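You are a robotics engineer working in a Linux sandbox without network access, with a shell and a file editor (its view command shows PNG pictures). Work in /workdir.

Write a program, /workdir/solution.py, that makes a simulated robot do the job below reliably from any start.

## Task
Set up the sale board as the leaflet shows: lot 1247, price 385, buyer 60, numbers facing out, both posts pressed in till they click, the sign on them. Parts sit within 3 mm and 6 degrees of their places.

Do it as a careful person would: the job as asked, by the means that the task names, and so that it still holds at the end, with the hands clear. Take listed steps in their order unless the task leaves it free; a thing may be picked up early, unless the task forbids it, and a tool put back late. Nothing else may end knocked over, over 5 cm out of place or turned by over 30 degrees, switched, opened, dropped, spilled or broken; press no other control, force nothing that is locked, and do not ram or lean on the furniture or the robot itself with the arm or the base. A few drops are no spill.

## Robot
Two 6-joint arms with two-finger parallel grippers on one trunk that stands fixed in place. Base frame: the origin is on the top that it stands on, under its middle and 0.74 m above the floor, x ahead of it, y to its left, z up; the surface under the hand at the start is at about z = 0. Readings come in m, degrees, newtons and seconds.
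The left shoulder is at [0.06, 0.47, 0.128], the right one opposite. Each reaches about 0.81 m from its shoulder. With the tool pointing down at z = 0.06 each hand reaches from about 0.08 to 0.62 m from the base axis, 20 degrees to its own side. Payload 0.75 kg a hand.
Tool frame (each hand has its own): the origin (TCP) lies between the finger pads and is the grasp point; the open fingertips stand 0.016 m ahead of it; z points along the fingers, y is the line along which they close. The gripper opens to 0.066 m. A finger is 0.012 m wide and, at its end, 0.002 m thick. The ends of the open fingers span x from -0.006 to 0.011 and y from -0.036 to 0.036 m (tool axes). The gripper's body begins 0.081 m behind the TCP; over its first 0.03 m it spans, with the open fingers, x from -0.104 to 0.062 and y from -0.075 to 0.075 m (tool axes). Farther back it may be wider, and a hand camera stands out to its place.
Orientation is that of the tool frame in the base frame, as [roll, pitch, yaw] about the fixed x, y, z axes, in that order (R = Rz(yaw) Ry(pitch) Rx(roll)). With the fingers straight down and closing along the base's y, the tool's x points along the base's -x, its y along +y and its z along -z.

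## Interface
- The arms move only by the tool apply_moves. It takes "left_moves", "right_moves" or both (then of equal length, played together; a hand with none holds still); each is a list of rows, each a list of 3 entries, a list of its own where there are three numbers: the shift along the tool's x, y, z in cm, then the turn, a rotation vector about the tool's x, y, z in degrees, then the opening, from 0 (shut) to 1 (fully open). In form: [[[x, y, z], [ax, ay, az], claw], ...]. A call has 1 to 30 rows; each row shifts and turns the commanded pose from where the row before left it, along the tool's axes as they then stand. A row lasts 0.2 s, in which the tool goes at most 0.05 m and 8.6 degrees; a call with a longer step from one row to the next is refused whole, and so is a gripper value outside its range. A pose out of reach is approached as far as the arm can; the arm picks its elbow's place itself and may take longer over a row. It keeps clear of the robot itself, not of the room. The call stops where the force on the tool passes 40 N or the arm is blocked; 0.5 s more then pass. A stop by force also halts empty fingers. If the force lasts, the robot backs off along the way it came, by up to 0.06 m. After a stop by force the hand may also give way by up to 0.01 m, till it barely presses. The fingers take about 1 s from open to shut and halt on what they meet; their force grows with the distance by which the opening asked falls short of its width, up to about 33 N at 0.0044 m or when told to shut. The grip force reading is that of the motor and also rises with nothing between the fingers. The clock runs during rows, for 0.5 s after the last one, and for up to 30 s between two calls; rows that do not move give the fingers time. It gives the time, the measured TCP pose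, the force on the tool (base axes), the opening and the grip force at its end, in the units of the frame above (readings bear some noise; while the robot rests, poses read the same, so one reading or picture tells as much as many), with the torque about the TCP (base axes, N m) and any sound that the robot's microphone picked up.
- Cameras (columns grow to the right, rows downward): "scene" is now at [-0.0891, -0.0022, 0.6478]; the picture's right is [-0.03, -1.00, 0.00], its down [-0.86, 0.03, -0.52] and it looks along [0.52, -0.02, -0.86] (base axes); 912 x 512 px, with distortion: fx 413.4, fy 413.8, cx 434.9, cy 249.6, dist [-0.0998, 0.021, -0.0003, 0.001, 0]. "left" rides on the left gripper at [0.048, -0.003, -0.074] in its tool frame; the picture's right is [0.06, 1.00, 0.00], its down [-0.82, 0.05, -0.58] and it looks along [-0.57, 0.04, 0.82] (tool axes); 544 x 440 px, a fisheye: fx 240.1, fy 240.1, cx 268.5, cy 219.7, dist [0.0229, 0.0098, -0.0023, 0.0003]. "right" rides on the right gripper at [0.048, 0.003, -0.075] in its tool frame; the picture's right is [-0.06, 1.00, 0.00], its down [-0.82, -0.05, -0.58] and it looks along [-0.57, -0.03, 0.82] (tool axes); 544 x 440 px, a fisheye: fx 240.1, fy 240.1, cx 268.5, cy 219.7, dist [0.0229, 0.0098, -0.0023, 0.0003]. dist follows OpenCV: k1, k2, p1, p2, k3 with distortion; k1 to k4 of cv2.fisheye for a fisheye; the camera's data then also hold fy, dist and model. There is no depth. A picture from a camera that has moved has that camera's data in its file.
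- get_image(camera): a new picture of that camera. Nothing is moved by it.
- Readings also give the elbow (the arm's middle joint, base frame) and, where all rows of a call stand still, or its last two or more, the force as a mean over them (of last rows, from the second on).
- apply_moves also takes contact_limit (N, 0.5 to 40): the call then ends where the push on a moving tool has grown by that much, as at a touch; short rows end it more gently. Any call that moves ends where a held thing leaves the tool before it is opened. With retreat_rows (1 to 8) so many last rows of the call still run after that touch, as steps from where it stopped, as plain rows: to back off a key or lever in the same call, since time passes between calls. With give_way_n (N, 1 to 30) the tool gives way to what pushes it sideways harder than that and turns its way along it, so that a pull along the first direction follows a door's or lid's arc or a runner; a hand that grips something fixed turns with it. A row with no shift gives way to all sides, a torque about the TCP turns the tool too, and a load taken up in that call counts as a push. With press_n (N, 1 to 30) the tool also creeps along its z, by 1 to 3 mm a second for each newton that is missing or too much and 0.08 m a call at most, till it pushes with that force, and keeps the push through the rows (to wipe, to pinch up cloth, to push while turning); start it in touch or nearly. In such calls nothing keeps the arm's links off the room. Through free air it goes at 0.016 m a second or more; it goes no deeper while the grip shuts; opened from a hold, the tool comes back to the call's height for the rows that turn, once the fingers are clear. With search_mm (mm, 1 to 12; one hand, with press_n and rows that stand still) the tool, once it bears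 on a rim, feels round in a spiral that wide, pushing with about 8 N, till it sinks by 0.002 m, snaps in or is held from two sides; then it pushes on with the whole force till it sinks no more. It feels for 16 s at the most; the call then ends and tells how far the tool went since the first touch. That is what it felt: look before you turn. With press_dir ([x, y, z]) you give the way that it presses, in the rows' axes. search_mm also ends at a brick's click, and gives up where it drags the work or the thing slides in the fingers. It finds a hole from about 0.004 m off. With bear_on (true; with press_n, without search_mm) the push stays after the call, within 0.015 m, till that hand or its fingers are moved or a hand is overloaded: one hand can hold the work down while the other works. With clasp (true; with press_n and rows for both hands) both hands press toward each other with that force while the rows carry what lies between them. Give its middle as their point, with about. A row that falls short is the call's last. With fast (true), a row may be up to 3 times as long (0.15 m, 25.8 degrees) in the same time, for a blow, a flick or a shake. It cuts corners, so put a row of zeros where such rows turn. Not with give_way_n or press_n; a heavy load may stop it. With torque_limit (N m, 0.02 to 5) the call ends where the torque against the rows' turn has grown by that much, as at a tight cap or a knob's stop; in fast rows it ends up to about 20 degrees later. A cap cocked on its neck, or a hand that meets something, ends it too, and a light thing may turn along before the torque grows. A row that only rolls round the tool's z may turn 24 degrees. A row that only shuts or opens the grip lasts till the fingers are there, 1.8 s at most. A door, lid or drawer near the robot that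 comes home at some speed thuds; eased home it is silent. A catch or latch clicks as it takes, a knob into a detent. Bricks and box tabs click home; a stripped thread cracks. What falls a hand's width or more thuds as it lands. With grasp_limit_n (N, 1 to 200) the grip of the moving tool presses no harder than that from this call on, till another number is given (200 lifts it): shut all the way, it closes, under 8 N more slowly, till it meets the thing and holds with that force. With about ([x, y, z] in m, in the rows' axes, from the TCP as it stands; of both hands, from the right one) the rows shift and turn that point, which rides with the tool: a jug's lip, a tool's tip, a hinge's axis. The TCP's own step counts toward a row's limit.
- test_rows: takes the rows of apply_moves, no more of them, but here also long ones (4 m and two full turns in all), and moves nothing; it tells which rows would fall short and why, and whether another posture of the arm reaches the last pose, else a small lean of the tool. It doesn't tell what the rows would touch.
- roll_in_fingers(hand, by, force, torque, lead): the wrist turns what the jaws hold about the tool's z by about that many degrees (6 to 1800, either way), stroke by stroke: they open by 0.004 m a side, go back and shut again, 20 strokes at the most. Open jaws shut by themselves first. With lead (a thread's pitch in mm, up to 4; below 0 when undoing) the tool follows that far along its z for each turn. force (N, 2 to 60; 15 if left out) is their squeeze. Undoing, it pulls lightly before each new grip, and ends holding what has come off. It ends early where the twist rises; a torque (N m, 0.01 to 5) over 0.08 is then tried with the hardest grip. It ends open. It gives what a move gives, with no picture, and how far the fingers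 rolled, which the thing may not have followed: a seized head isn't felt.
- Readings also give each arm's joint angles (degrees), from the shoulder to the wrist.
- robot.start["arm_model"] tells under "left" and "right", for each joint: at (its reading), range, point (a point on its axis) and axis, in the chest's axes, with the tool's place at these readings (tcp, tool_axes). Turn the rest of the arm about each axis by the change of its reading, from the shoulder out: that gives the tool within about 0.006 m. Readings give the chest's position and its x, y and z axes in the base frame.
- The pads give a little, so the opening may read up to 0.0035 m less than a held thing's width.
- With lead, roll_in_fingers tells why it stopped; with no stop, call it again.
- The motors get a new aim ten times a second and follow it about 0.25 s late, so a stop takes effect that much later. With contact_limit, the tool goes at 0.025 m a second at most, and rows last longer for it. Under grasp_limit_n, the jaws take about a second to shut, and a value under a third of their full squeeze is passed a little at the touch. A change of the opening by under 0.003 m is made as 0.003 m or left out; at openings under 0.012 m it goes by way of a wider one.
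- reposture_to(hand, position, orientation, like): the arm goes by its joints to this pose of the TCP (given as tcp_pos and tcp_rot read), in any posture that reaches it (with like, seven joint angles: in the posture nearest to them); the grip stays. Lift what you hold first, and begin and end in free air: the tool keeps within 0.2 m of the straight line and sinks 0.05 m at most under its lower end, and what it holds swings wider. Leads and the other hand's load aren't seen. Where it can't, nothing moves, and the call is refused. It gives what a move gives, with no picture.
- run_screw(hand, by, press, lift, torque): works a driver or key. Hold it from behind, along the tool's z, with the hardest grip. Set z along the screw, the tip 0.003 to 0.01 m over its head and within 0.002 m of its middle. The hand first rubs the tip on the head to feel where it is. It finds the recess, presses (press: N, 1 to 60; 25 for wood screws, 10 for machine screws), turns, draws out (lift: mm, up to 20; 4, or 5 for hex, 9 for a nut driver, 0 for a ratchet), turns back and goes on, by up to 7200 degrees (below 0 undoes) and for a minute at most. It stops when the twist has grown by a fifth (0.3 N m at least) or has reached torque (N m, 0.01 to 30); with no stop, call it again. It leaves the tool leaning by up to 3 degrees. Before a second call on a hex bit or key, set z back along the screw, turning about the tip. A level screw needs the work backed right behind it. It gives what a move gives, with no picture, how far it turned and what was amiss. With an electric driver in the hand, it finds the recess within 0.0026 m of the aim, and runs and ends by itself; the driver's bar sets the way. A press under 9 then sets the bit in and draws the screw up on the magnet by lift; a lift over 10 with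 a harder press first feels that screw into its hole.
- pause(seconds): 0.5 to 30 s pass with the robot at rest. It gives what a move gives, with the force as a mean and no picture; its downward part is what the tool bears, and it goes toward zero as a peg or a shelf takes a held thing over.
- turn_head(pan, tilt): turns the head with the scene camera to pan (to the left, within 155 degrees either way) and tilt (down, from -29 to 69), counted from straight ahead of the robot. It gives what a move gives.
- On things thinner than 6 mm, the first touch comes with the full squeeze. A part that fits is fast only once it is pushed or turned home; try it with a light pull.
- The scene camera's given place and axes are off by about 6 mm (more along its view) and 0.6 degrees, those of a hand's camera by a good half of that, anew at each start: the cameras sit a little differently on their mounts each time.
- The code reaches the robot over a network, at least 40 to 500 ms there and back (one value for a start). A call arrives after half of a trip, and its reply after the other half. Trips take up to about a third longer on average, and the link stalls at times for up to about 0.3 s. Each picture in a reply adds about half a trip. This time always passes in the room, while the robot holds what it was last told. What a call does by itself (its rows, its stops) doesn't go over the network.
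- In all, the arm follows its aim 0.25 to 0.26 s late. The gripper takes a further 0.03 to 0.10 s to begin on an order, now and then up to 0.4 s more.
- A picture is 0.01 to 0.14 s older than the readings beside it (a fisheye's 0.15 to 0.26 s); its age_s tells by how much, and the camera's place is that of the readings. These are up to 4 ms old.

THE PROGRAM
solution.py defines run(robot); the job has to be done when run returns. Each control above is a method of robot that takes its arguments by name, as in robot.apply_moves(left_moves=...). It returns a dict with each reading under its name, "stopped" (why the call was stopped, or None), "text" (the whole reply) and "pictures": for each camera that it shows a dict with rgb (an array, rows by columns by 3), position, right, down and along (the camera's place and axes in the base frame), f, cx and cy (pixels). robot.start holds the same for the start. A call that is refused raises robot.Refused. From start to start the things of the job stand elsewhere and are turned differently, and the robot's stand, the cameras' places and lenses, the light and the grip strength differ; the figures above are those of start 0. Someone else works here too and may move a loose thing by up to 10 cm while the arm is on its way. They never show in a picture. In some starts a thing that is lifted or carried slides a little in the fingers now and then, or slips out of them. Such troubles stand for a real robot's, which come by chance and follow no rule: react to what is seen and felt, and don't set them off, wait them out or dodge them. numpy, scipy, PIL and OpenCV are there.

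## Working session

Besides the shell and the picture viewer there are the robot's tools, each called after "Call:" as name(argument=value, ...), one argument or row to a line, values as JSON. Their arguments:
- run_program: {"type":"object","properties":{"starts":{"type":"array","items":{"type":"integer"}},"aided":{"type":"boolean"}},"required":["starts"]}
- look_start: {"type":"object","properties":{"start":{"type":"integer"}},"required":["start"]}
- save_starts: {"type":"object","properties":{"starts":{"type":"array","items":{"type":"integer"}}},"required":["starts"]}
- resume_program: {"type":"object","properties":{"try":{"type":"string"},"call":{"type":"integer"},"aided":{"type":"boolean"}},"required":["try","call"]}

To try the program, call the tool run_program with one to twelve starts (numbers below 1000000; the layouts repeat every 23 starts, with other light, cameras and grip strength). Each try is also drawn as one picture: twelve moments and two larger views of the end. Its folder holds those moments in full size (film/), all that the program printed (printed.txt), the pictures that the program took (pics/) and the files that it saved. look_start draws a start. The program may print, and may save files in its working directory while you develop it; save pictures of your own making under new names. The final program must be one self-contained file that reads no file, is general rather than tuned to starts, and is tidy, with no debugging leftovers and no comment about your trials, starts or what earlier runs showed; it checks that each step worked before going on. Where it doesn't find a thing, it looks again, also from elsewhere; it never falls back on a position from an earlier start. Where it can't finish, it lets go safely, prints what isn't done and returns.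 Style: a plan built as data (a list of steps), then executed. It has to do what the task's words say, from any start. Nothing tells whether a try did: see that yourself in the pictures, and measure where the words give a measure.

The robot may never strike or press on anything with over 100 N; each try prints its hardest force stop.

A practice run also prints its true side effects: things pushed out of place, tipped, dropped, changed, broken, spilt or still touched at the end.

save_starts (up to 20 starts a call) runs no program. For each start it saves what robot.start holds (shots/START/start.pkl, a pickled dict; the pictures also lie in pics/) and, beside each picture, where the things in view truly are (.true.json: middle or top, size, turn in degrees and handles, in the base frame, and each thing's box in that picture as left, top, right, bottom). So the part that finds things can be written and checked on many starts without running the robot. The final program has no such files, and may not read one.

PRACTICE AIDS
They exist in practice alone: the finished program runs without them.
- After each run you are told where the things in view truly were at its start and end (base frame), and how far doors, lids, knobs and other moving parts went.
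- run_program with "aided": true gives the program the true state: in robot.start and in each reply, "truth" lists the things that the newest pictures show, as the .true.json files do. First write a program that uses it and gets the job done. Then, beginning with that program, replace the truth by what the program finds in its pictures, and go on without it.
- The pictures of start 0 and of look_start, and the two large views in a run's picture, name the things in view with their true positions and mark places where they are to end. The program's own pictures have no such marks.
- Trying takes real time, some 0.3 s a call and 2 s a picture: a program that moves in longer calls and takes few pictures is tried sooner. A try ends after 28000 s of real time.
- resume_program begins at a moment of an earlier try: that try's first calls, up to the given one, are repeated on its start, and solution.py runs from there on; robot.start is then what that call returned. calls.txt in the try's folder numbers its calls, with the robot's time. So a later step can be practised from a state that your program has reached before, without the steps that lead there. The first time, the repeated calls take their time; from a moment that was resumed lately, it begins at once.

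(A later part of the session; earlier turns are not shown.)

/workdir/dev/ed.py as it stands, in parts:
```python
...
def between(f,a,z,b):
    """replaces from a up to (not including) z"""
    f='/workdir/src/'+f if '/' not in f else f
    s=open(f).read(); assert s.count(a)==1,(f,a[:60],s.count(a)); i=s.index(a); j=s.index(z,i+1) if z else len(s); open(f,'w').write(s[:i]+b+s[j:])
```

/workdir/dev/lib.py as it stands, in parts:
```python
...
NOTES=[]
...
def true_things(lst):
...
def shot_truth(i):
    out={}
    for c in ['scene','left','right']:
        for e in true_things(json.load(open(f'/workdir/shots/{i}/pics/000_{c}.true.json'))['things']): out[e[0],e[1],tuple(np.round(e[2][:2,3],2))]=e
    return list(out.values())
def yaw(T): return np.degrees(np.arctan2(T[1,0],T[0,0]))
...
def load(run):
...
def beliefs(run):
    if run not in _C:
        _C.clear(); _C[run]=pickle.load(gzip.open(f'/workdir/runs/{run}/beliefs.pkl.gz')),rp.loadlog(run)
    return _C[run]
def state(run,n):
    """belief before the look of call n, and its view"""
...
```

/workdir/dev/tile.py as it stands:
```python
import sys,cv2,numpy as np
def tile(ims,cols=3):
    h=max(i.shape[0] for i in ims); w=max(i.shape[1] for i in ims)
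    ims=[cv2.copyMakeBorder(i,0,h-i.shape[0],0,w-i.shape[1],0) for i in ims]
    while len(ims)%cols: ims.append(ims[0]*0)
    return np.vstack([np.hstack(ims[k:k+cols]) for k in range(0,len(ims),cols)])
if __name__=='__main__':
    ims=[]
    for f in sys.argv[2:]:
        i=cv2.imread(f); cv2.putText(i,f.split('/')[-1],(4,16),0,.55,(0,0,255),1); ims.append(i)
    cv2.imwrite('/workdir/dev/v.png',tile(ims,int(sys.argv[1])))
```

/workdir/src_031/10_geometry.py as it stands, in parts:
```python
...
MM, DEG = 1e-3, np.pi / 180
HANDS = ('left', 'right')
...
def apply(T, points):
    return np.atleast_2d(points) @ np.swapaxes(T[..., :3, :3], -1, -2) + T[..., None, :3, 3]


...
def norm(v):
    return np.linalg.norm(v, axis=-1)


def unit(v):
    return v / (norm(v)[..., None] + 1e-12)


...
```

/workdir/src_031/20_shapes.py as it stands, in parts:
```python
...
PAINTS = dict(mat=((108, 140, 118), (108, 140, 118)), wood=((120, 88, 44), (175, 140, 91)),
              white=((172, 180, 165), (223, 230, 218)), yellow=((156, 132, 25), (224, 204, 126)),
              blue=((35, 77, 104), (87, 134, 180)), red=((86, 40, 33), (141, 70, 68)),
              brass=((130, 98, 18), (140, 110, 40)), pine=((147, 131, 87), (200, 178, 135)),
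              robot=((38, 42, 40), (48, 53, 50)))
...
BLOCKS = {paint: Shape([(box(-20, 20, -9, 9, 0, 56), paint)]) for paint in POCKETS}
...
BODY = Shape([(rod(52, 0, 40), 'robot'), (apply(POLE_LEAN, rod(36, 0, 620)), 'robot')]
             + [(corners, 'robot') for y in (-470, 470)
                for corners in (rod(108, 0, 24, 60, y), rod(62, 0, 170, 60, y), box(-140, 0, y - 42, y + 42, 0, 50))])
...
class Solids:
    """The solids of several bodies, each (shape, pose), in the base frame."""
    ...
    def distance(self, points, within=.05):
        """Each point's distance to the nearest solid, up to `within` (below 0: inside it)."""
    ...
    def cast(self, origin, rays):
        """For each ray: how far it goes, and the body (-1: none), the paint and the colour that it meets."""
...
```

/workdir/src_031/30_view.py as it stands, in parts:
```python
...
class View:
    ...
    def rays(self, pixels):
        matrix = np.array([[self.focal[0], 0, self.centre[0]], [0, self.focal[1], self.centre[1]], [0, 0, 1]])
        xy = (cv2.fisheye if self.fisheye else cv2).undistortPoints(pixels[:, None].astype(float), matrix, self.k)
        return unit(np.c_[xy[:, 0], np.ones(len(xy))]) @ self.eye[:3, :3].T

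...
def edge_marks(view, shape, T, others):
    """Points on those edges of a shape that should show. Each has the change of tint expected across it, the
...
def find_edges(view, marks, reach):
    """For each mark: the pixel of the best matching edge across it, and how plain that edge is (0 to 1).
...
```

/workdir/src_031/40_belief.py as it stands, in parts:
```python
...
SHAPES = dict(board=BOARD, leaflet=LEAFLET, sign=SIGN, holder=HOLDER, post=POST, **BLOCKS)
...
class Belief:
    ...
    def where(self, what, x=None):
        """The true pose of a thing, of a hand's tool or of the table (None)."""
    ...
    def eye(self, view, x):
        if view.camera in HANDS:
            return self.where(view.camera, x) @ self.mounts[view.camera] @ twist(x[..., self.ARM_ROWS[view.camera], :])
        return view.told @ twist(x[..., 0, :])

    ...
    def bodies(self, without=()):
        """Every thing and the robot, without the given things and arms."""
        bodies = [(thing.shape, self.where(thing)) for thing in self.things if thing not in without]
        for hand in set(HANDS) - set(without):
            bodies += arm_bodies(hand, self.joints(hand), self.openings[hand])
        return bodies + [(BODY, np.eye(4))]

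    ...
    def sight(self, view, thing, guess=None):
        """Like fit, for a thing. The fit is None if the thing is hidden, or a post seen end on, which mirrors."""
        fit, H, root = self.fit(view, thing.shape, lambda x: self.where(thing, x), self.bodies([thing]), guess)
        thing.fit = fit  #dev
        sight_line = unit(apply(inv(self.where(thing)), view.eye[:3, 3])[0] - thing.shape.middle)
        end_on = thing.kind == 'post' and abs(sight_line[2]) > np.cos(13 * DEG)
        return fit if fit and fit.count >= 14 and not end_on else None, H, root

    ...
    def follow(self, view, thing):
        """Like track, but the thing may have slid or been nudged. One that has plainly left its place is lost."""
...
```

View /workdir/dev/v.png

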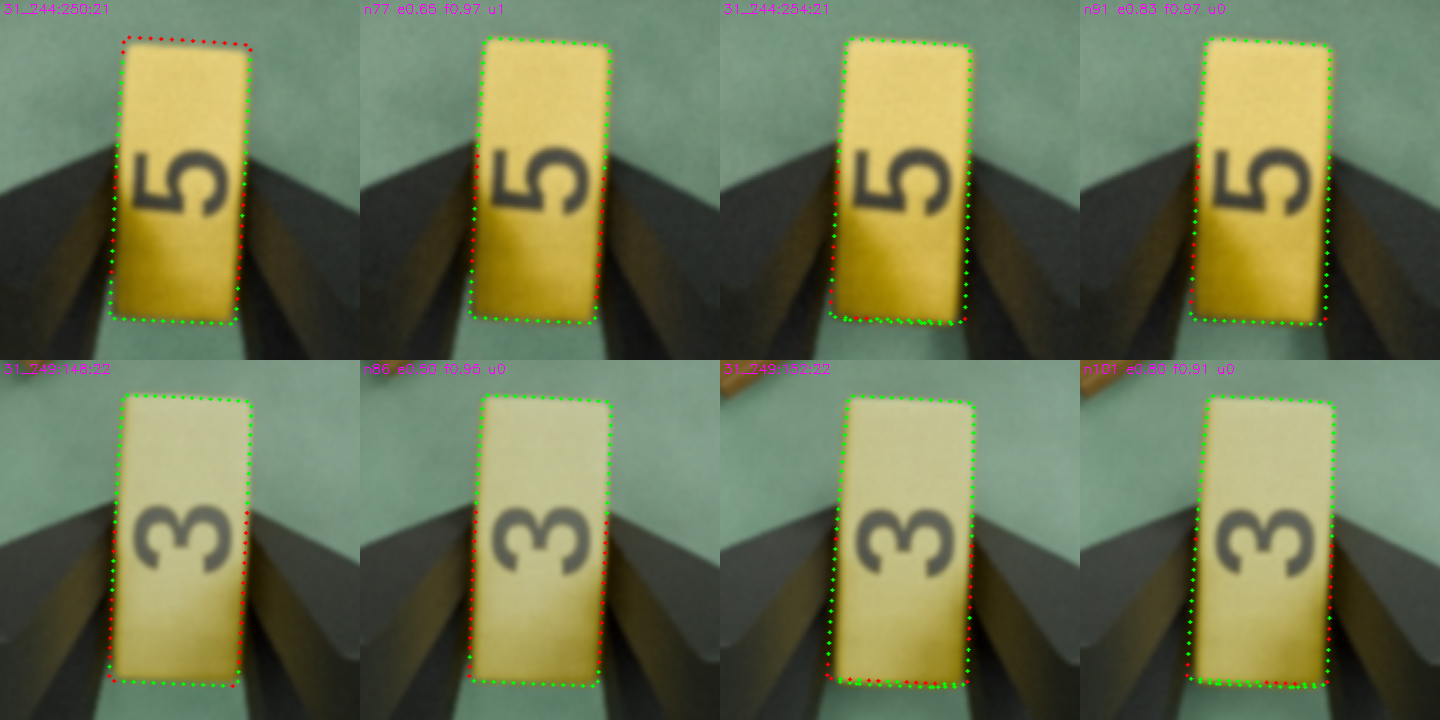

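```bash
cd /workdir/dev; cat ev.py; cat lib.py; cat ov.py
```

```text
"""ev.py TAG RUN...: fits every known thing in every recorded look (with the prior as it was) and a displaced control"""
from lib import *
import multiprocessing as mp
def one(a):
    run,n=a; b,v=state(run,n); out=[]
    if b.mat is None: return out
    for t in b.things:
        if t is b.leaflet and v.camera!='scene': continue
        NOTES.clear(); t.fit=None; ok=int(b.follow(v,t)); f=t.fit
        if f is None or f.count<14: continue
        if ok and NOTES: ok=2
        if not t.found: ok=-1
        neg=None
        if ok>0 and t.parent not in HANDS and t is not b.board:
            rel,P=t.relative.copy(),b.P.copy(); a=RANDOM.uniform(0,7); t.relative=shift(.045*np.cos(a),.045*np.sin(a))@rel; b.loosen(t,on_table(7,.6/norm(t.shape.high)))
            g=b.fit(v,t.shape,lambda x:b.where(t,x),b.bodies([t]))[0]; t.relative,b.P=rel,P
            if g and g.count>=14 and norm((g.pose-b.where(t))[:3,3])>.008: neg=(g.count,g.edges,g.fill,convincing(t.kind,g))
        out.append((run,n,v.camera,t.kind,t.row,'hand' if t.parent in HANDS else t.parent.kind if t.parent else 'lost' if ok<0 else 'mat',ok,f.count,f.edges,f.fill,f.u@f.u,neg))
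    return out
if __name__=='__main__':
    runs=['%03d_start%s'%(int(a.split('_')[0]),a.split('_')[1]) for a in sys.argv[2:]]
    jobs=[(r,n) for r in runs for n in beliefs(r)[0]]; t0=time.time()
    with mp.Pool(2) as p: R=sum(p.map(one,jobs,chunksize=20),[])
    pickle.dump(R,open(f'/tmp/ev_{sys.argv[1]}.pkl','wb')); print('%.0f s'%(time.time()-t0))
    for key in sorted({(r[3],r[5],r[2]=='scene') for r in R}):
        S=[r for r in R if (r[3],r[5],r[2]=='scene')==key]; N=[r[-1] for r in S if r[-1]]
        print('%-7s %-6s %-5s n%4d wider%3d fail%3d'%(key[0],key[1],'scene' if key[2] else '',len(S),sum(r[6]==2 for r in S),sum(r[6]<=0 for r in S)),'edges',np.percentile([r[8] for r in S],(2,10,50)),'fill',np.percentile([r[9] for r in S],(2,10,50)),'neg %d/%d'%(sum(x[3] for x in N),len(N)), np.percentile([x[1] for x in N],(50,95)) if N else '')
import glob,sys,time,pickle,json
sys.path.insert(0,'/workdir/dev')
for _f in sorted(glob.glob('/workdir/src/*.py')): exec(compile(open(_f).read(),_f,'exec'))
NOTES=[]
def note(*a): NOTES.append(a)
np.set_printoptions(precision=2,suppress=True,linewidth=200)
WORDS=dict(zero='0',one='1',two='2',three='3',four='4',five='5',six='6',seven='7',eight='8',nine='9')
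def true_things(lst):
    out=[]
    for t in lst:
        n=t['name']; d=None
        if n.startswith('figure') and n.split()[1] in WORDS:
            d=WORDS[n.split()[1]]; k=[p for p in DIGITS if d in DIGITS[p]][0]
        else: k={'stepped board':'board','red sign':'sign','brass post':'post','post holder':'holder','leaflet':'leaflet'}.get(n)
        if k and t['centre'][1]<.62: out.append((k,d,shift(*t['centre'][:2],t['foot_top_z'][0])@turn(2,t['yaw']*DEG),t))
    return out
def shot_truth(i):
    out={}
    for c in ['scene','left','right']:
        for e in true_things(json.load(open(f'/workdir/shots/{i}/pics/000_{c}.true.json'))['things']): out[e[0],e[1],tuple(np.round(e[2][:2,3],2))]=e
    return list(out.values())
def yaw(T): return np.degrees(np.arctan2(T[1,0],T[0,0]))
def overlay(view,belief,k=1,things=None):
    im=cv2.resize(np.clip(view.rgb[:,:,::-1],0,255).astype(np.uint8),None,fx=k,fy=k,interpolation=cv2.INTER_CUBIC)
    view.eye=belief.eye(view,belief.x)
    for t in things or belief.things:
        m=edge_marks(view,t.shape,belief.where(t),belief.bodies([t]))
        if len(m.points)==0: continue
        f,p=find_edges(view,m,2); good=(p>.15)&(norm(f-m.pixels)<1.1)
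        for uv,g in zip(m.pixels,good): cv2.circle(im,tuple(np.round(((uv+.5)*k-.5)*16).astype(int)),12,(255,0,255) if g else (0,0,255),-1,cv2.LINE_AA,4)
    return im
from tile import tile
def load(run):
    d=f'/workdir/runs/{run}'; L=pickle.load(open(d+'/log.pkl','rb')); files=sorted(glob.glob(d+'/pics/*.png'),key=lambda f:int(f.split('/')[-1].split('_')[0])); k=3
    for n,kw,r in L:
        if isinstance(r,dict):
            for c,p in (r.get('pictures') or {}).items():
                if p['rgb'] is not None: p['rgb']=cv2.imdecode(p['rgb'],1); continue
                if n=='start': p['file']=d+f'/pics/000_{c}.png'
                else: p['file']=files[k]; k+=1; assert c in p['file']
                p['rgb']=cv2.imread(p['file'])[:,:,::-1]
    return L
def audit(*a): pass
def before_look(*a): pass
import gzip,copy,rp
_C={}
def beliefs(run):
    if run not in _C:
        _C.clear(); _C[run]=pickle.load(gzip.open(f'/workdir/runs/{run}/beliefs.pkl.gz')),rp.loadlog(run)
    return _C[run]
def state(run,n):
    """belief before the look of call n, and its view"""
    B,L=beliefs(run); d=copy.deepcopy(B[n]); b=Belief(rp.withpics(L[0][2])) if '_blank' not in globals() else copy.deepcopy(_blank)
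    if '_blank' not in globals(): globals()['_blank']=copy.deepcopy(b)
    for t,e in zip(b.stock,d.pop('stock')):
        t.__dict__.update(e); t.shape=SHAPES[t.kind]
        if isinstance(t.parent,int): t.parent=b.stock[t.parent-9]
    b.__dict__.update(d); b.snags=[]; c=L[n][1]['camera']; v=View(c,rp.withpics(L[n][2])['pictures'][c],b.balances,b.mat)
    if c in HANDS: b.angles[c]=inverse(c,v.told@inv(b.mounts[c]))
    v.eye=b.eye(v,b.x)
    return b,v
def crop(v,b,t,T=None,size=360,label=''):
    T=b.where(t) if T is None else T
    m=edge_marks(v,t.shape,T,b.bodies([t])); px=v.project(apply(T,t.shape.outline)); px=px[v.holds(px,0)]
    if len(px)==0: return np.zeros((size,size,3),np.uint8)
    c=(px.min(0)+px.max(0))/2; r=(px.max(0)-px.min(0)).max()/2+14; k=size/2/r
    M=np.array([[k,0,size/2-k*c[0]],[0,k,size/2-k*c[1]]]); im=cv2.warpAffine(np.clip(v.rgb[:,:,::-1],0,255).astype(np.uint8),M,(size,size),flags=cv2.INTER_CUBIC)
    if len(m.points):
        f,p=find_edges(v,m,2); good=(p>.15)&(norm(f-m.pixels)<1.3)
        for uv,g in zip(m.pixels,good): cv2.circle(im,tuple(np.round((M@[*uv,1])*16).astype(int)),22,(0,255,0) if g else (0,0,255),-1,cv2.LINE_AA,4)
    cv2.putText(im,label,(3,13),0,.45,(255,0,255),1); return im
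"""ov.py RUN:call:row ... : before / after the fit"""
from lib import *
ims=[]
for a in sys.argv[1:]:
    run,n,row=a.split(':'); r,s=run.split('_'); run='%03d_start%s'%(int(r),s); b,v=state(run,int(n)); t=b.stock[int(row)-9]
    for o in b.things:
        if o.row<t.row and (o is not b.leaflet or v.camera=='scene'): b.follow(v,o)
    fit,H,root=b.fit(v,t.shape,lambda x:b.where(t,x),b.bodies([t]))
    ims+=[crop(v,b,t,label=a)]
    ims+=[crop(v,b,t,fit.pose,label='n%d e%.2f f%.2f u%.0f'%(fit.count,fit.edges,fit.fill,fit.u@fit.u))] if fit else [ims[-1]*0]
cv2.imwrite('/workdir/dev/v.png',tile(ims,4))
```

```bash
cd /workdir/dev; cat > t_fe.py <<'EOF'
"""offsets of a held thing's edges, against fingers and against the rest"""
from lib import *
import multiprocessing as mp
ROBOT=list(PAINTS).index('robot')
def one(a):
    run,n=a; b,v=state(run,n); t=b.held
    if not t or t.parent!=v.camera: return []
    fit,H,root=b.sight(v,t)
    if not fit or fit.edges<.45: return []
    others=b.bodies([t]); T=fit.pose; m=edge_marks(v,t.shape,T,others); S=Solids([(t.shape,T)]+others)
    o=[S.cast(v.eye[:3,3],v.rays(m.pixels+s*2.5*m.normals)) for s in (1,-1)]
    sil=(o[0][1]==0)!=(o[1][1]==0); sgn=np.where(o[0][1]==0,-1,1); outer=np.where(sgn>0,o[0][2],o[1][2])
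    out=[]
    for k,mm in enumerate((m,m._replace(tints=0*m.tints))):
        f,p=find_edges(v,mm,4); off=((f-m.pixels)*m.normals).sum(1)*sgn
        for r in (True,False):
            s=sil&((outer==ROBOT)==r)
            if s.sum()>3: out.append((run,t.kind,k,r,np.median(off[s]),np.mean(p[s]>.15),np.median(norm(apply(T,m.points[s])-v.eye[:3,3]))))
    return out
if __name__=='__main__':
    runs=['%03d_start%s'%(int(a.split('_')[0]),a.split('_')[1]) for a in sys.argv[1:]]
    jobs=[(r,n) for r in runs for n,d in beliefs(r)[0].items() if any(e['parent'] in HANDS for e in d['stock'])]
    with mp.Pool(2) as p: R=sum(p.map(one,jobs,chunksize=20),[])
    pickle.dump(R,open('/tmp/fe.pkl','wb'))
    for key in sorted({r[1:4] for r in R}):
        S=np.array([r[4:] for r in R if r[1:4]==key])
        print(key[0],'shade' if key[1] else 'tint ','finger' if key[2] else 'other ',len(S),'off',np.percentile(S[:,0],(5,25,50,75,95)),'plain',np.percentile(S[:,1],(5,50)),'range',np.percentile(S[:,2],(5,50,95))*1000)
EOF
OMP_NUM_THREADS=1 python t_fe.py 31_24{2,3,4,5,6,7,8,9} 31_25{0,1,2}
```

```text
blue tint  other  98 off [-0.27 -0.17 -0.08 -0.01  0.06] plain [1. 1.] range [ 79.16  91.61 102.75]
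blue tint  finger 98 off [-0.08  0.2   0.55  0.79  1.23] plain [0.82 0.96] range [73.82 78.76 86.92]
blue shade other  98 off [-0.3  -0.09  0.    0.1   0.25] plain [0.91 1.  ] range [ 79.16  91.61 102.75]
blue shade finger 98 off [-0.88 -0.61 -0.42 -0.25  0.03] plain [0.96 1.  ] range [73.82 78.76 86.92]
post tint  other  80 off [-0.15 -0.07 -0.01  0.04  0.21] plain [0.98 1.  ] range [ 58.12  78.72 104.81]
post tint  finger 78 off [-0.78 -0.38  0.07  0.35  0.83] plain [0.6  0.87] range [69.33 82.09 93.54]
post shade other  80 off [-0.13 -0.01  0.07  0.12  0.27] plain [0.95 1.  ] range [ 58.12  78.72 104.81]
post shade finger 78 off [-0.4   0.11  0.39  0.76  1.27] plain [0.55 0.82] range [69.33 82.09 93.54]
sign tint  other  48 off [-0.18 -0.06  0.    0.06  0.16] plain [1. 1.] range [ 70.46  99.92 146.74]
sign tint  finger 48 off [0.5  1.11 1.39 1.63 1.99] plain [0.4  0.78] range [64.65 73.07 84.34]
sign shade other  48 off [-0.13  0.    0.06  0.15  0.21] plain [0.87 1.  ] range [ 70.46  99.92 146.74]
sign shade finger 48 off [-0.47 -0.17 -0.05  0.29  0.84] plain [0.88 1.  ] range [64.65 73.07 84.34]
white tint  other  188 off [-0.18 -0.08 -0.02  0.03  0.14] plain [0.98 1.  ] range [ 77.31  91.92 103.93]
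white tint  finger 188 off [-0.54 -0.36 -0.25 -0.09  0.04] plain [1. 1.] range [73.92 78.84 85.86]
white shade other  188 off [-0.25 -0.12 -0.04  0.01  0.09] plain [0.91 1.  ] range [ 77.31  91.92 103.93]
white shade finger 188 off [-0.54 -0.37 -0.23 -0.09  0.07] plain [1. 1.] range [73.92 78.84 85.86]
yellow tint  other  156 off [-0.27 -0.15 -0.1  -0.05  0.03] plain [0.98 1.  ] range [ 82.62  92.75 103.62]
yellow tint  finger 156 off [0.09 0.64 1.01 1.41 1.82] plain [0.78 0.93] range [70.93 77.8  86.75]
yellow shade other  156 off [-0.37 -0.17 -0.05  0.01  0.21] plain [0.85 0.98] range [ 82.62  92.75 103.62]
yellow shade finger 156 off [-0.7  -0.35 -0.21 -0.03  0.23] plain [1. 1.] range [70.93 77.8  86.75]
```

```bash
cd /workdir/dev; cat > t_hu.py <<'EOF'
"""held things: replay follow() and compare tilt/position with the truth"""
from lib import *
import multiprocessing as mp
def things_of(rep):
    tr=rep['truth']; return tr['things'] if isinstance(tr,dict) else tr
def one(a):
    run,n=a; b,v=state(run,n); t=b.held; L=beliefs(run)[1]
    if not t or t.parent!=v.camera: return []
    for o in b.things:
        if o.row<t.row and o is not b.leaflet: b.follow(v,o)
    T0=b.where(t); NOTES.clear(); t.fit=None; ok=b.follow(v,t); T=b.where(t); f=t.fit
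    if f is None or 'truth' not in L[n][2]: return []
    m=t.shape.middle; ca=apply(T,m)[0]; tr=min(things_of(L[n][2]),key=lambda e:norm(np.array(e['centre'])-ca))
    tilt=lambda T:np.degrees(np.arccos(min(T[2,2],1)))
    jump=norm(apply(T-T0,np.vstack(t.shape.corners))).max()/MM
    return [(run,n,t.kind,ok,f.edges,jump,tilt(T0),tilt(T),tr['tilt'],norm(apply(T0,m)[0]-tr['centre'])/MM,norm(ca-tr['centre'])/MM)]
if __name__=='__main__':
    runs=[d.split('/')[-1] for p in sys.argv[1:] for d in sorted(glob.glob('/workdir/runs/'+p))]
    jobs=[(r,n) for r in runs for n,d in beliefs(r)[0].items() if any(e['parent'] in HANDS for e in d['stock'])]
    with mp.Pool(2) as p: R=sum(p.map(one,jobs,chunksize=20),[])
    for k in sorted({r[2] for r in R}):
        S=np.array([r[3:] for r in R if r[2]==k],float)
        print(k,len(S),'unseen',int((S[:,0]==0).sum()),'edges',np.percentile(S[:,1],(2,10,25,50)),'tilt err',np.percentile(abs(S[:,4]-S[:,5]),(50,90,99)))
    for r in R:
        if r[5]>3 or not r[3]: print(r[0].replace('start',''),r[1],r[2],'ok%d e%.2f j%.1f tilt %.0f>%.0f (%d) err %.1f>%.1f'%r[3:])
EOF
OMP_NUM_THREADS=1 python t_hu.py '031_*' '026_*' > /tmp/hu_a.txt; cat > e41.py <<'EOF'
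from ed import sub,between
between('30_view.py','def tint_change','class View',
'''def tint_change(one, other):
    """The least change of tint between two paints. It is none if it is too slight to tell, and beside the dark
    robot for the strong paints, whose tint spills over."""
    spills = 'robot' in (one, other) and bool({one, other} & {'yellow', 'blue', 'red'})
    changes = (unit(np.linspace(*PAINTS[one], 20))[:, None] - unit(np.linspace(*PAINTS[other], 20))).reshape(-1, 3)
    return changes[norm(changes).argmin()] * (norm(changes).min() > .04 and not spills)


TINT_CHANGES = np.array([[tint_change(one, other) for other in PAINTS] for one in PAINTS])


''')
EOF
python e41.py; OMP_NUM_THREADS=1 python t_hu.py '031_*' '026_*' > /tmp/hu_b.txt; cat /tmp/hu_a.txt; echo; cat /tmp/hu_b.txt
```

```text
blue 207 unseen 0 edges [0.77 0.8  0.83 0.87] tilt err [0.3  0.74 1.08]
post 182 unseen 0 edges [0.72 0.81 0.84 0.89] tilt err [0.29 0.72 1.31]
sign 104 unseen 0 edges [0.82 0.86 0.89 0.92] tilt err [0.36 0.72 1.  ]
white 419 unseen 1 edges [0.74 0.82 0.86 0.9 ] tilt err [0.32 0.7  1.54]
yellow 332 unseen 0 edges [0.63 0.69 0.75 0.8 ] tilt err [ 0.29  0.76 11.19]
031_242 67 white ok1 e0.96 j5.8 tilt 0>0 (0) err 6.5>4.7
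031_242 212 yellow ok1 e0.84 j3.8 tilt 0>0 (1) err 4.8>3.3
031_242 274 blue ok1 e0.89 j3.4 tilt 0>0 (0) err 5.9>4.8
031_242 394 sign ok1 e0.97 j15.7 tilt 1>1 (1) err 17.5>5.3
031_243 197 yellow ok1 e0.86 j3.0 tilt 7>7 (7) err 3.7>2.6
031_243 203 yellow ok1 e0.75 j6.3 tilt 0>0 (1) err 6.6>2.5
031_243 242 blue ok1 e0.85 j4.6 tilt 0>0 (1) err 5.5>3.5
031_243 365 sign ok1 e0.90 j13.6 tilt 0>5 (5) err 3.3>3.0
031_244 250 yellow ok1 e0.90 j11.2 tilt 0>11 (0) err 3.4>3.8
031_248 104 white ok1 e0.91 j5.1 tilt 7>6 (6) err 5.0>2.3
031_249 148 yellow ok1 e0.77 j12.2 tilt 0>13 (1) err 3.0>7.8
031_251 25 white ok0 e0.30 j0.0 tilt 0>0 (0) err 12.6>12.6
031_251 29 white ok1 e0.94 j11.7 tilt 45>45 (45) err 12.6>2.6
031_251 225 yellow ok1 e0.92 j11.2 tilt 0>0 (1) err 12.1>4.9
031_252 83 white ok1 e0.79 j5.2 tilt 0>0 (1) err 5.7>2.6
026_231 86 white ok1 e0.79 j4.6 tilt 0>0 (0) err 5.5>1.3
026_233 81 white ok1 e0.94 j3.5 tilt 0>1 (1) err 3.7>0.6
026_233 252 blue ok1 e0.93 j5.4 tilt 0>0 (1) err 3.7>2.7
026_233 269 blue ok1 e0.82 j3.1 tilt 14>14 (14) err 4.7>2.4
026_236 332 post ok1 e0.94 j3.4 tilt 2>1 (1) err 1.8>2.5
026_237 159 yellow ok1 e0.77 j4.3 tilt 0>0 (2) err 6.1>5.4
026_237 198 blue ok1 e0.98 j4.8 tilt 0>0 (1) err 5.7>3.4
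026_237 236 blue ok1 e0.89 j5.9 tilt 32>32 (34) err 6.2>4.6
026_237 339 sign ok1 e0.82 j3.6 tilt 6>6 (7) err 6.5>5.2
026_238 117 yellow ok1 e0.73 j3.3 tilt 0>0 (0) err 8.0>7.8
026_238 171 yellow ok1 e0.94 j5.4 tilt 1>1 (1) err 8.6>6.9
026_238 252 blue ok1 e0.67 j5.9 tilt 16>16 (14) err 8.6>7.2
026_239 40 white ok1 e0.84 j13.3 tilt 14>13 (12) err 12.9>3.8
026_239 285 yellow ok1 e0.68 j4.8 tilt 1>1 (2) err 6.0>4.4
026_239 321 blue ok1 e0.86 j4.8 tilt 0>0 (0) err 5.4>4.7
026_239 361 blue ok1 e0.93 j3.5 tilt 14>14 (14) err 4.3>4.0
026_239 391 post ok1 e0.65 j10.0 tilt 1>12 (10) err 4.8>4.4
026_241 44 white ok1 e0.96 j6.1 tilt 33>34 (34) err 7.6>5.9
026_241 178 yellow ok1 e0.97 j6.1 tilt 14>14 (15) err 5.5>2.7
026_241 267 blue ok1 e0.98 j6.4 tilt 6>5 (5) err 6.4>2.9
026_241 287 blue ok1 e0.76 j3.1 tilt 16>16 (16) err 4.5>2.3
026_241 367 sign ok1 e0.96 j14.8 tilt 0>4 (5) err 5.7>2.9

blue 207 unseen 0 edges [0.76 0.81 0.85 0.88] tilt err [0.31 0.76 1.04]
post 182 unseen 0 edges [0.72 0.81 0.84 0.89] tilt err [0.29 0.71 1.21]
sign 104 unseen 0 edges [0.86 0.96 0.98 1.  ] tilt err [0.36 0.74 1.  ]
white 419 unseen 1 edges [0.75 0.82 0.86 0.9 ] tilt err [0.32 0.71 1.62]
yellow 332 unseen 0 edges [0.76 0.83 0.87 0.92] tilt err [0.29 0.75 8.11]
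031_242 67 white ok1 e0.96 j5.8 tilt 0>0 (0) err 6.5>4.7
031_242 212 yellow ok1 e0.98 j3.8 tilt 0>0 (1) err 4.8>3.3
031_242 274 blue ok1 e0.91 j3.5 tilt 0>0 (0) err 5.9>4.8
031_242 394 sign ok1 e0.80 j16.0 tilt 1>1 (1) err 17.5>5.2
031_243 197 yellow ok1 e0.91 j3.1 tilt 7>7 (7) err 3.7>2.6
031_243 203 yellow ok1 e0.81 j6.5 tilt 0>0 (1) err 6.6>2.6
031_243 242 blue ok1 e0.72 j4.7 tilt 0>0 (1) err 5.5>3.5
031_243 365 sign ok1 e0.98 j13.8 tilt 0>5 (5) err 3.3>2.9
031_248 104 white ok1 e0.84 j4.8 tilt 7>6 (6) err 5.0>2.3
031_251 25 white ok0 e0.30 j0.0 tilt 0>0 (0) err 12.6>12.6
031_251 29 white ok1 e0.94 j11.8 tilt 45>45 (45) err 12.6>2.5
031_251 225 yellow ok1 e0.90 j11.4 tilt 0>0 (1) err 12.1>4.9
031_251 355 post ok1 e0.91 j3.3 tilt 14>15 (16) err 2.6>5.0
031_252 83 white ok1 e0.78 j5.2 tilt 0>0 (1) err 5.7>2.6
026_230 184 yellow ok1 e0.96 j3.1 tilt 0>2 (0) err 1.8>2.9
026_231 86 white ok1 e0.81 j4.6 tilt 0>0 (0) err 5.5>1.3
026_233 81 white ok1 e0.94 j3.5 tilt 0>1 (1) err 3.7>0.6
026_233 153 yellow ok1 e0.92 j3.0 tilt 1>1 (0) err 3.8>1.5
026_233 252 blue ok1 e0.78 j5.4 tilt 0>0 (1) err 3.7>2.7
026_233 269 blue ok1 e0.88 j3.8 tilt 14>14 (14) err 4.7>2.1
026_236 332 post ok1 e0.94 j3.4 tilt 2>1 (1) err 1.7>2.4
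026_237 159 yellow ok1 e0.91 j4.4 tilt 0>0 (2) err 6.1>5.5
026_237 198 blue ok1 e0.95 j4.9 tilt 0>0 (1) err 5.7>3.4
026_237 236 blue ok1 e0.89 j5.8 tilt 32>32 (34) err 6.2>4.6
026_237 339 sign ok1 e0.82 j3.6 tilt 6>6 (7) err 6.4>5.2
026_238 117 yellow ok1 e0.89 j3.5 tilt 0>0 (0) err 8.0>7.8
026_238 171 yellow ok1 e0.90 j5.5 tilt 1>1 (1) err 8.6>6.9
026_238 252 blue ok1 e0.72 j5.9 tilt 16>16 (14) err 8.6>7.2
026_239 40 white ok1 e0.84 j13.2 tilt 14>13 (12) err 12.9>3.8
026_239 285 yellow ok1 e0.88 j4.8 tilt 1>1 (2) err 6.0>4.4
026_239 321 blue ok1 e0.78 j4.9 tilt 0>0 (0) err 5.4>4.7
026_239 361 blue ok1 e0.83 j3.5 tilt 14>14 (14) err 4.3>4.0
026_239 391 post ok1 e0.63 j10.7 tilt 1>12 (10) err 4.8>4.5
026_241 44 white ok1 e0.96 j6.1 tilt 33>34 (34) err 7.6>5.9
026_241 178 yellow ok1 e0.87 j6.2 tilt 14>14 (15) err 5.5>2.7
026_241 267 blue ok1 e0.77 j6.4 tilt 6>5 (5) err 6.4>2.9
026_241 287 blue ok1 e0.88 j5.2 tilt 16>15 (16) err 4.5>2.9
026_241 367 sign ok1 e0.98 j14.9 tilt 0>4 (5) err 5.7>2.9
```

```bash
cd /workdir/dev; cat plansim.py; ls; ls /tmp/*.txt /tmp/ps* 2>/dev/null
```

```text
"""plansim.py LAYOUT...: plans the whole job with things teleported"""
from lib import *
import multiprocessing as mp
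class J(Job):
    def __init__(s,b):
        s.belief=b; s.placed={}; s.clicked=set(); s.log=[]
        class A:
            def park(self,h): pass
        s.arms=A()
    def take(s,thing,hand,grip):
        b=s.belief; T=b.where(thing); s.q=b.angles[hand]; b.angles[hand]=inverse(hand,LIFT@T@grip.open); b.openings[hand]=grip.width
        b.set(thing,hand,inv(grip.shut),spread(1,1,1,1,1,1)); thing.snug=False; s.log.append('%s%.0f'%(hand[0],s.cost))
    def put(s,thing,parent,seat,depth):
        b=s.belief; h=thing.parent; b.angles[h]=PARKED[h]; b.openings[h]=.03; b.set(thing,parent,seat,spread(1,1,1,1,1,1))
    def press(s,post,h,g): s.clicked.add(post); s.log.append('P%.0f'%s.cost)
    def drag(s,h,g,path): s.belief.set(s.belief.board,None,path[-1],on_table(1,1)); s.log.append('DRAG%d'%len(path))
    def move(s,thing,step,leg,k=()):
        s.cost=leg.cost if leg else -1
        if not step: s.log.append('aside')
        return Job.move(s,thing,step,leg,k)
    def hunt(s,*a): raise Trouble('hunt')
    inspect=hunt
def world(i):
    B,L=beliefs('018_start0'); b,v=state('018_start0',max(B)); b.x[:]=0; tr=shot_truth(i)
    L0=pickle.load(open(f'/workdir/shots/{i}/start.pkl','rb')); 
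    for h in HANDS: b.angles[h]=PARKED[h]
    for t in b.stock: t.found=False; t.parent=None; t.snug=False; t.prints={}; t.stops=[]; t.mishaps=0
    for k,d,T,_ in tr:
        if k=='post': continue
        t=next((t for t in b.stock if t.kind==k and not t.found),None)
        if t is None: continue
        b.set(t,None,T,on_table(1,1))
        if d: t.prints={(0,0):(50,np.array([50. if x==d else 0 for x in DIGITS[k]]))}
    for p,seat in zip(b.stock[4:6],SEATS['holder']['post']): b.set(p,b.stock[3],seat,on_table(1,1)); p.snug=True
    return b
def perturb(b,seed):
    R=np.random.default_rng(seed)
    for t in [b.board]*(R.random()<.6)+list(R.choice([t for t in b.things if t.parent is None and t is not b.leaflet and t is not b.board],2)):
        for _ in range(50):
            a=R.uniform(0,7); T=shift(*R.uniform(.04,.1)*np.array([np.cos(a),np.sin(a)]))@t.relative@turn(2,R.normal()*.2); P=apply(T,t.shape.outline)
            others=[o for o in b.things if o is not t and o.parent is not t]
            if Solids([(o.shape,b.where(o)) for o in others]+[(BODY,np.eye(4))]).distance(P).min()>.015 and min(Solids([(t.shape,T)]).distance(apply(b.where(o),o.shape.outline)).min() for o in others)>.015 and (P>b.mat.min(0))[:,:2].all() and (P<b.mat.max(0))[:,:2].all(): t.relative=T; break
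def one(i):
    b=world(i%23)
    if i>=23: perturb(b,i)
    if not b.stock[3].known: b.set(b.stock[3],None,shift(.3,-.4),on_table(1,1))
    j=J(b); t0=time.time(); out=[]
    miss=[t.kind for t in b.stock if not t.known]
    for step in PLAN:
        j.log=[]
        for n in range(9):
            try:
                if j.done(step): break
                j.advance(step)
            except Trouble as e: j.log.append('T:'+str(e)[-18:]); 
            if j.log and j.log[-1].endswith('hunt'): break
        out.append(','.join(j.log))
        if len(sys.argv)==2 and len(j.log)>2: print(*[n for n in NOTES if n[0]=='plan'],sep='\n')
        NOTES.clear()
    return '%2d %3.0fs %s %s'%(i,time.time()-t0,' | '.join(out),miss or '')
if __name__=='__main__':
    with mp.Pool(2) as p:
        for r in p.imap(one,[int(a) for a in sys.argv[1:]] or range(23)): print(r,flush=True)
a1.py
a2.py
a3.py
a4.py
bi.pkl
bj.pkl
build.py
chk.py
cr.py
e1.py
e10.py
e11.py
e12.py
e2.py
e3.py
e30.py
e31.py
e32.py
e33.py
e4.py
e40.py
e41.py
e5.py
e6.py
e7.py
e8.py
e9.py
ed.py
ev.py
fake.py
feas.py
feas2.py
feas3.py
fitlib.py
fk.py
font.txt
g1.py
g2.py
g3.py
g4.py
glyphs.pkl
hook.py
hs.py
ih.py
kin.py
lag.npy
lag2.pkl
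lib.py
m0.png
m1.png
m2.png
m3.png
m4.png
m5.png
mkb.py
mont.py
n.sh
ov.py
ov2.py
p_body.py
p_drop.py
p_drop2.py
p_entry.py
p_nudge.py
p_survey.py
p_waist.py
pc.py
pic.py
pl1.py
pl2.py
pl3.py
plansim.py
plot.py
probe_base.py
pt.py
reach.py
replay.py
rp.py
s1.py
s2.py
s3.py
s4.py
s5.py
sm.py
t1.py
t10.py
t11.py
t12.py
t2.py
t3.py
t4.py
t5.py
t6.py
t7.py
t8.py
t9.py
t_bi.py
t_bj.py
t_bk.py
t_body.py
t_body2.py
t_body3.py
t_body4.py
t_ck.py
t_cr.py
t_en.py
t_ey.py
t_f.py
t_fe.py
t_fp.py
t_hu.py
t_jo.py
t_lag.py
t_lag2.py
t_ly.py
t_mv.py
t_nu.py
t_plan2.py
t_sd.py
t_se.py
t_sg.py
t_sg2.py
t_sg3.py
t_sign.py
t_sl.py
t_up.py
tile.py
tr.py
v.png
v2.png
v45.png
v57.png
views.pkl
views2.pkl
views3.pkl
vis.py
worst.py
/tmp/a.txt
/tmp/b.txt
/tmp/hu_a.txt
/tmp/hu_b.txt
/tmp/notes.txt
```

```bash
cd /workdir/dev; cat > t_lay.py <<'EOF'
from lib import *
import re
W={}
for i in range(23):
    tr=shot_truth(i); d={}
    for k,dg,T,t in tr:
        if k!='post': d[dg or k]=T
    # fill in from run logs
    for f in glob.glob('/workdir/runs/0[23]*_start*/log.pkl'):
        s=int(f.split('start')[1].split('/')[0])
        if s%23!=i or len(d)==14: continue
        L=pickle.load(open(f,'rb'))
        for n,kw,r in L[:14]:
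            if isinstance(r,dict) and 'truth' in r:
                x=r['truth']; x=x['things'] if isinstance(x,dict) else x
                for k,dg,T,t in true_things(x):
                    if k!='post': d.setdefault(dg or k,T)
    W[i]=d
pickle.dump(W,open('layouts.pkl','wb'))
for i,d in W.items():
    sh={k:(SHAPES[k] if k in SHAPES else BLOCKS['white']) for k in d}
    gaps={}
    for a in d:
        for b in d:
            if a<b: gaps[a,b]=max(Solids([(sh[b],d[b])]).distance(apply(d[a],sh[a].outline),.2).min(),Solids([(sh[a],d[a])]).distance(apply(d[b],sh[b].outline),.2).min())
    body=min(Solids([(BODY,np.eye(4))]).distance(apply(d[a],sh[a].outline),.2).min() for a in d)
    g=sorted(gaps.items(),key=lambda e:e[1])[:3]
    print(i,len(d),'nine',d['9'][:2,3] if '9' in d else None,'leaf',d['leaflet'][:2,3] if 'leaflet' in d else None,'board',d['board'][:2,3],'%.0f'%yaw(d['board']),'body %.0f'%(body*1e3),[(a+'-'+b,round(v*1e3)) for (a,b),v in g])
for k in W[0]:
    P=np.array([d[k][:2,3] for d in W.values() if k in d]); print(k,P.min(0),P.max(0),P.mean(0),P.std(0))
EOF
OMP_NUM_THREADS=1 python t_lay.py
```

```text
0 14 nine [0.3  0.22] leaf [ 0.6  -0.39] board [ 0.32 -0.09] -90 body 34 [('0-9', 32), ('holder-leaflet', 36), ('4-leaflet', 44)]
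1 14 nine [0.3  0.27] leaf [ 0.58 -0.37] board [ 0.32 -0.01] -90 body 38 [('3-9', 21), ('7-8', 33), ('board-holder', 40)]
2 14 nine [0.26 0.32] leaf [ 0.55 -0.3 ] board [0.35 0.05] -177 body 68 [('4-6', 26), ('1-board', 29), ('board-sign', 29)]
3 14 nine [0.3  0.27] leaf [ 0.62 -0.4 ] board [ 0.39 -0.04] 93 body 48 [('0-5', 24), ('1-4', 24), ('1-7', 26)]
4 14 nine [0.3  0.27] leaf [ 0.61 -0.39] board [ 0.54 -0.02] -1 body 92 [('2-8', 34), ('board-sign', 44), ('5-7', 48)]
5 14 nine [0.26 0.32] leaf [ 0.54 -0.33] board [0.44 0.04] -168 body 26 [('1-6', 33), ('1-8', 42), ('5-9', 48)]
6 14 nine [0.3  0.27] leaf [ 0.59 -0.38] board [ 0.28 -0.04] 31 body 23 [('6-8', 22), ('8-holder', 30), ('board-sign', 30)]
7 14 nine [0.3  0.27] leaf [ 0.58 -0.38] board [ 0.3  -0.06] -90 body 68 [('8-board', 19), ('4-board', 26), ('2-holder', 31)]
8 14 nine [0.26 0.32] leaf [ 0.56 -0.3 ] board [0.26 0.06] -90 body 43 [('2-4', 16), ('5-board', 19), ('3-board', 21)]
9 14 nine [0.3  0.27] leaf [ 0.61 -0.35] board [0.45 0.01] -2 body 29 [('4-holder', 26), ('2-7', 37), ('4-board', 39)]
10 14 nine [0.3  0.32] leaf [ 0.62 -0.35] board [ 0.32 -0.01] 35 body 77 [('2-holder', 29), ('8-board', 30), ('6-8', 33)]
11 14 nine [0.26 0.22] leaf [ 0.55 -0.38] board [ 0.32 -0.07] 87 body 38 [('board-holder', 26), ('board-leaflet', 30), ('4-leaflet', 32)]
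12 14 nine [0.3  0.27] leaf [ 0.6  -0.39] board [ 0.36 -0.05] 3 body 29 [('2-board', 34), ('1-9', 39), ('board-leaflet', 41)]
13 14 nine [0.3  0.22] leaf [ 0.58 -0.45] board [ 0.3  -0.08] -88 body 44 [('6-board', 26), ('8-leaflet', 37), ('board-holder', 38)]
14 14 nine [0.3  0.27] leaf [ 0.63 -0.41] board [ 0.41 -0.03] 157 body 14 [('board-leaflet', 25), ('0-1', 28), ('7-9', 34)]
15 14 nine [0.3  0.27] leaf [ 0.62 -0.37] board [ 0.38 -0.1 ] -83 body 19 [('board-leaflet', 28), ('2-4', 41), ('3-board', 45)]
16 14 nine [0.3  0.27] leaf [ 0.55 -0.33] board [ 0.24 -0.07] 91 body 41 [('7-board', 28), ('1-5', 30), ('0-board', 36)]
17 14 nine [0.26 0.32] leaf [ 0.57 -0.33] board [0.29 0.03] -95 body 41 [('7-9', 33), ('2-6', 37), ('8-board', 44)]
18 14 nine [0.3  0.27] leaf [ 0.61 -0.35] board [ 0.34 -0.04] -101 body 18 [('4-holder', 38), ('2-6', 41), ('0-1', 55)]
19 14 nine [0.3  0.22] leaf [ 0.6  -0.39] board [ 0.29 -0.07] 177 body 7 [('6-board', 19), ('0-board', 34), ('1-9', 35)]
20 14 nine [0.26 0.22] leaf [ 0.56 -0.45] board [ 0.27 -0.06] 3 body 4 [('3-9', 21), ('8-board', 30), ('6-8', 31)]
21 14 nine [0.3  0.27] leaf [ 0.63 -0.41] board [ 0.39 -0.07] -88 body 4 [('1-7', 28), ('board-leaflet', 33), ('7-board', 37)]
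22 14 nine [0.3  0.27] leaf [ 0.62 -0.4 ] board [0.36 0.01] 99 body 36 [('4-holder', 32), ('2-holder', 33), ('2-8', 41)]
board [ 0.24 -0.1 ] [0.54 0.06] [ 0.34 -0.03] [0.07 0.05]
3 [ 0.08 -0.16] [0.58 0.39] [0.25 0.15] [0.14 0.14]
1 [0.02 0.03] [0.53 0.46] [0.2  0.19] [0.11 0.12]
0 [0.03 0.08] [0.59 0.44] [0.24 0.24] [0.14 0.09]
7 [ 0.04 -0.12] [0.56 0.5 ] [0.26 0.2 ] [0.13 0.19]
5 [0.03 0.05] [0.49 0.39] [0.2  0.24] [0.1  0.11]
4 [ 0.08 -0.51] [0.5  0.06] [ 0.29 -0.25] [0.13 0.12]
6 [ 0.09 -0.47] [0.42 0.12] [ 0.25 -0.28] [0.1  0.14]
8 [ 0.01 -0.52] [ 0.48 -0.02] [ 0.22 -0.24] [0.11 0.13]
2 [ 0.07 -0.48] [ 0.41 -0.02] [ 0.26 -0.24] [0.11 0.1 ]
sign [0.23 0.13] [0.55 0.44] [0.44 0.29] [0.09 0.07]
holder [ 0.18 -0.46] [ 0.43 -0.24] [ 0.3  -0.34] [0.07 0.05]
leaflet [ 0.54 -0.45] [ 0.63 -0.3 ] [ 0.59 -0.37] [0.03 0.04]
9 [0.26 0.22] [0.3  0.32] [0.29 0.27] [0.02 0.03]
```

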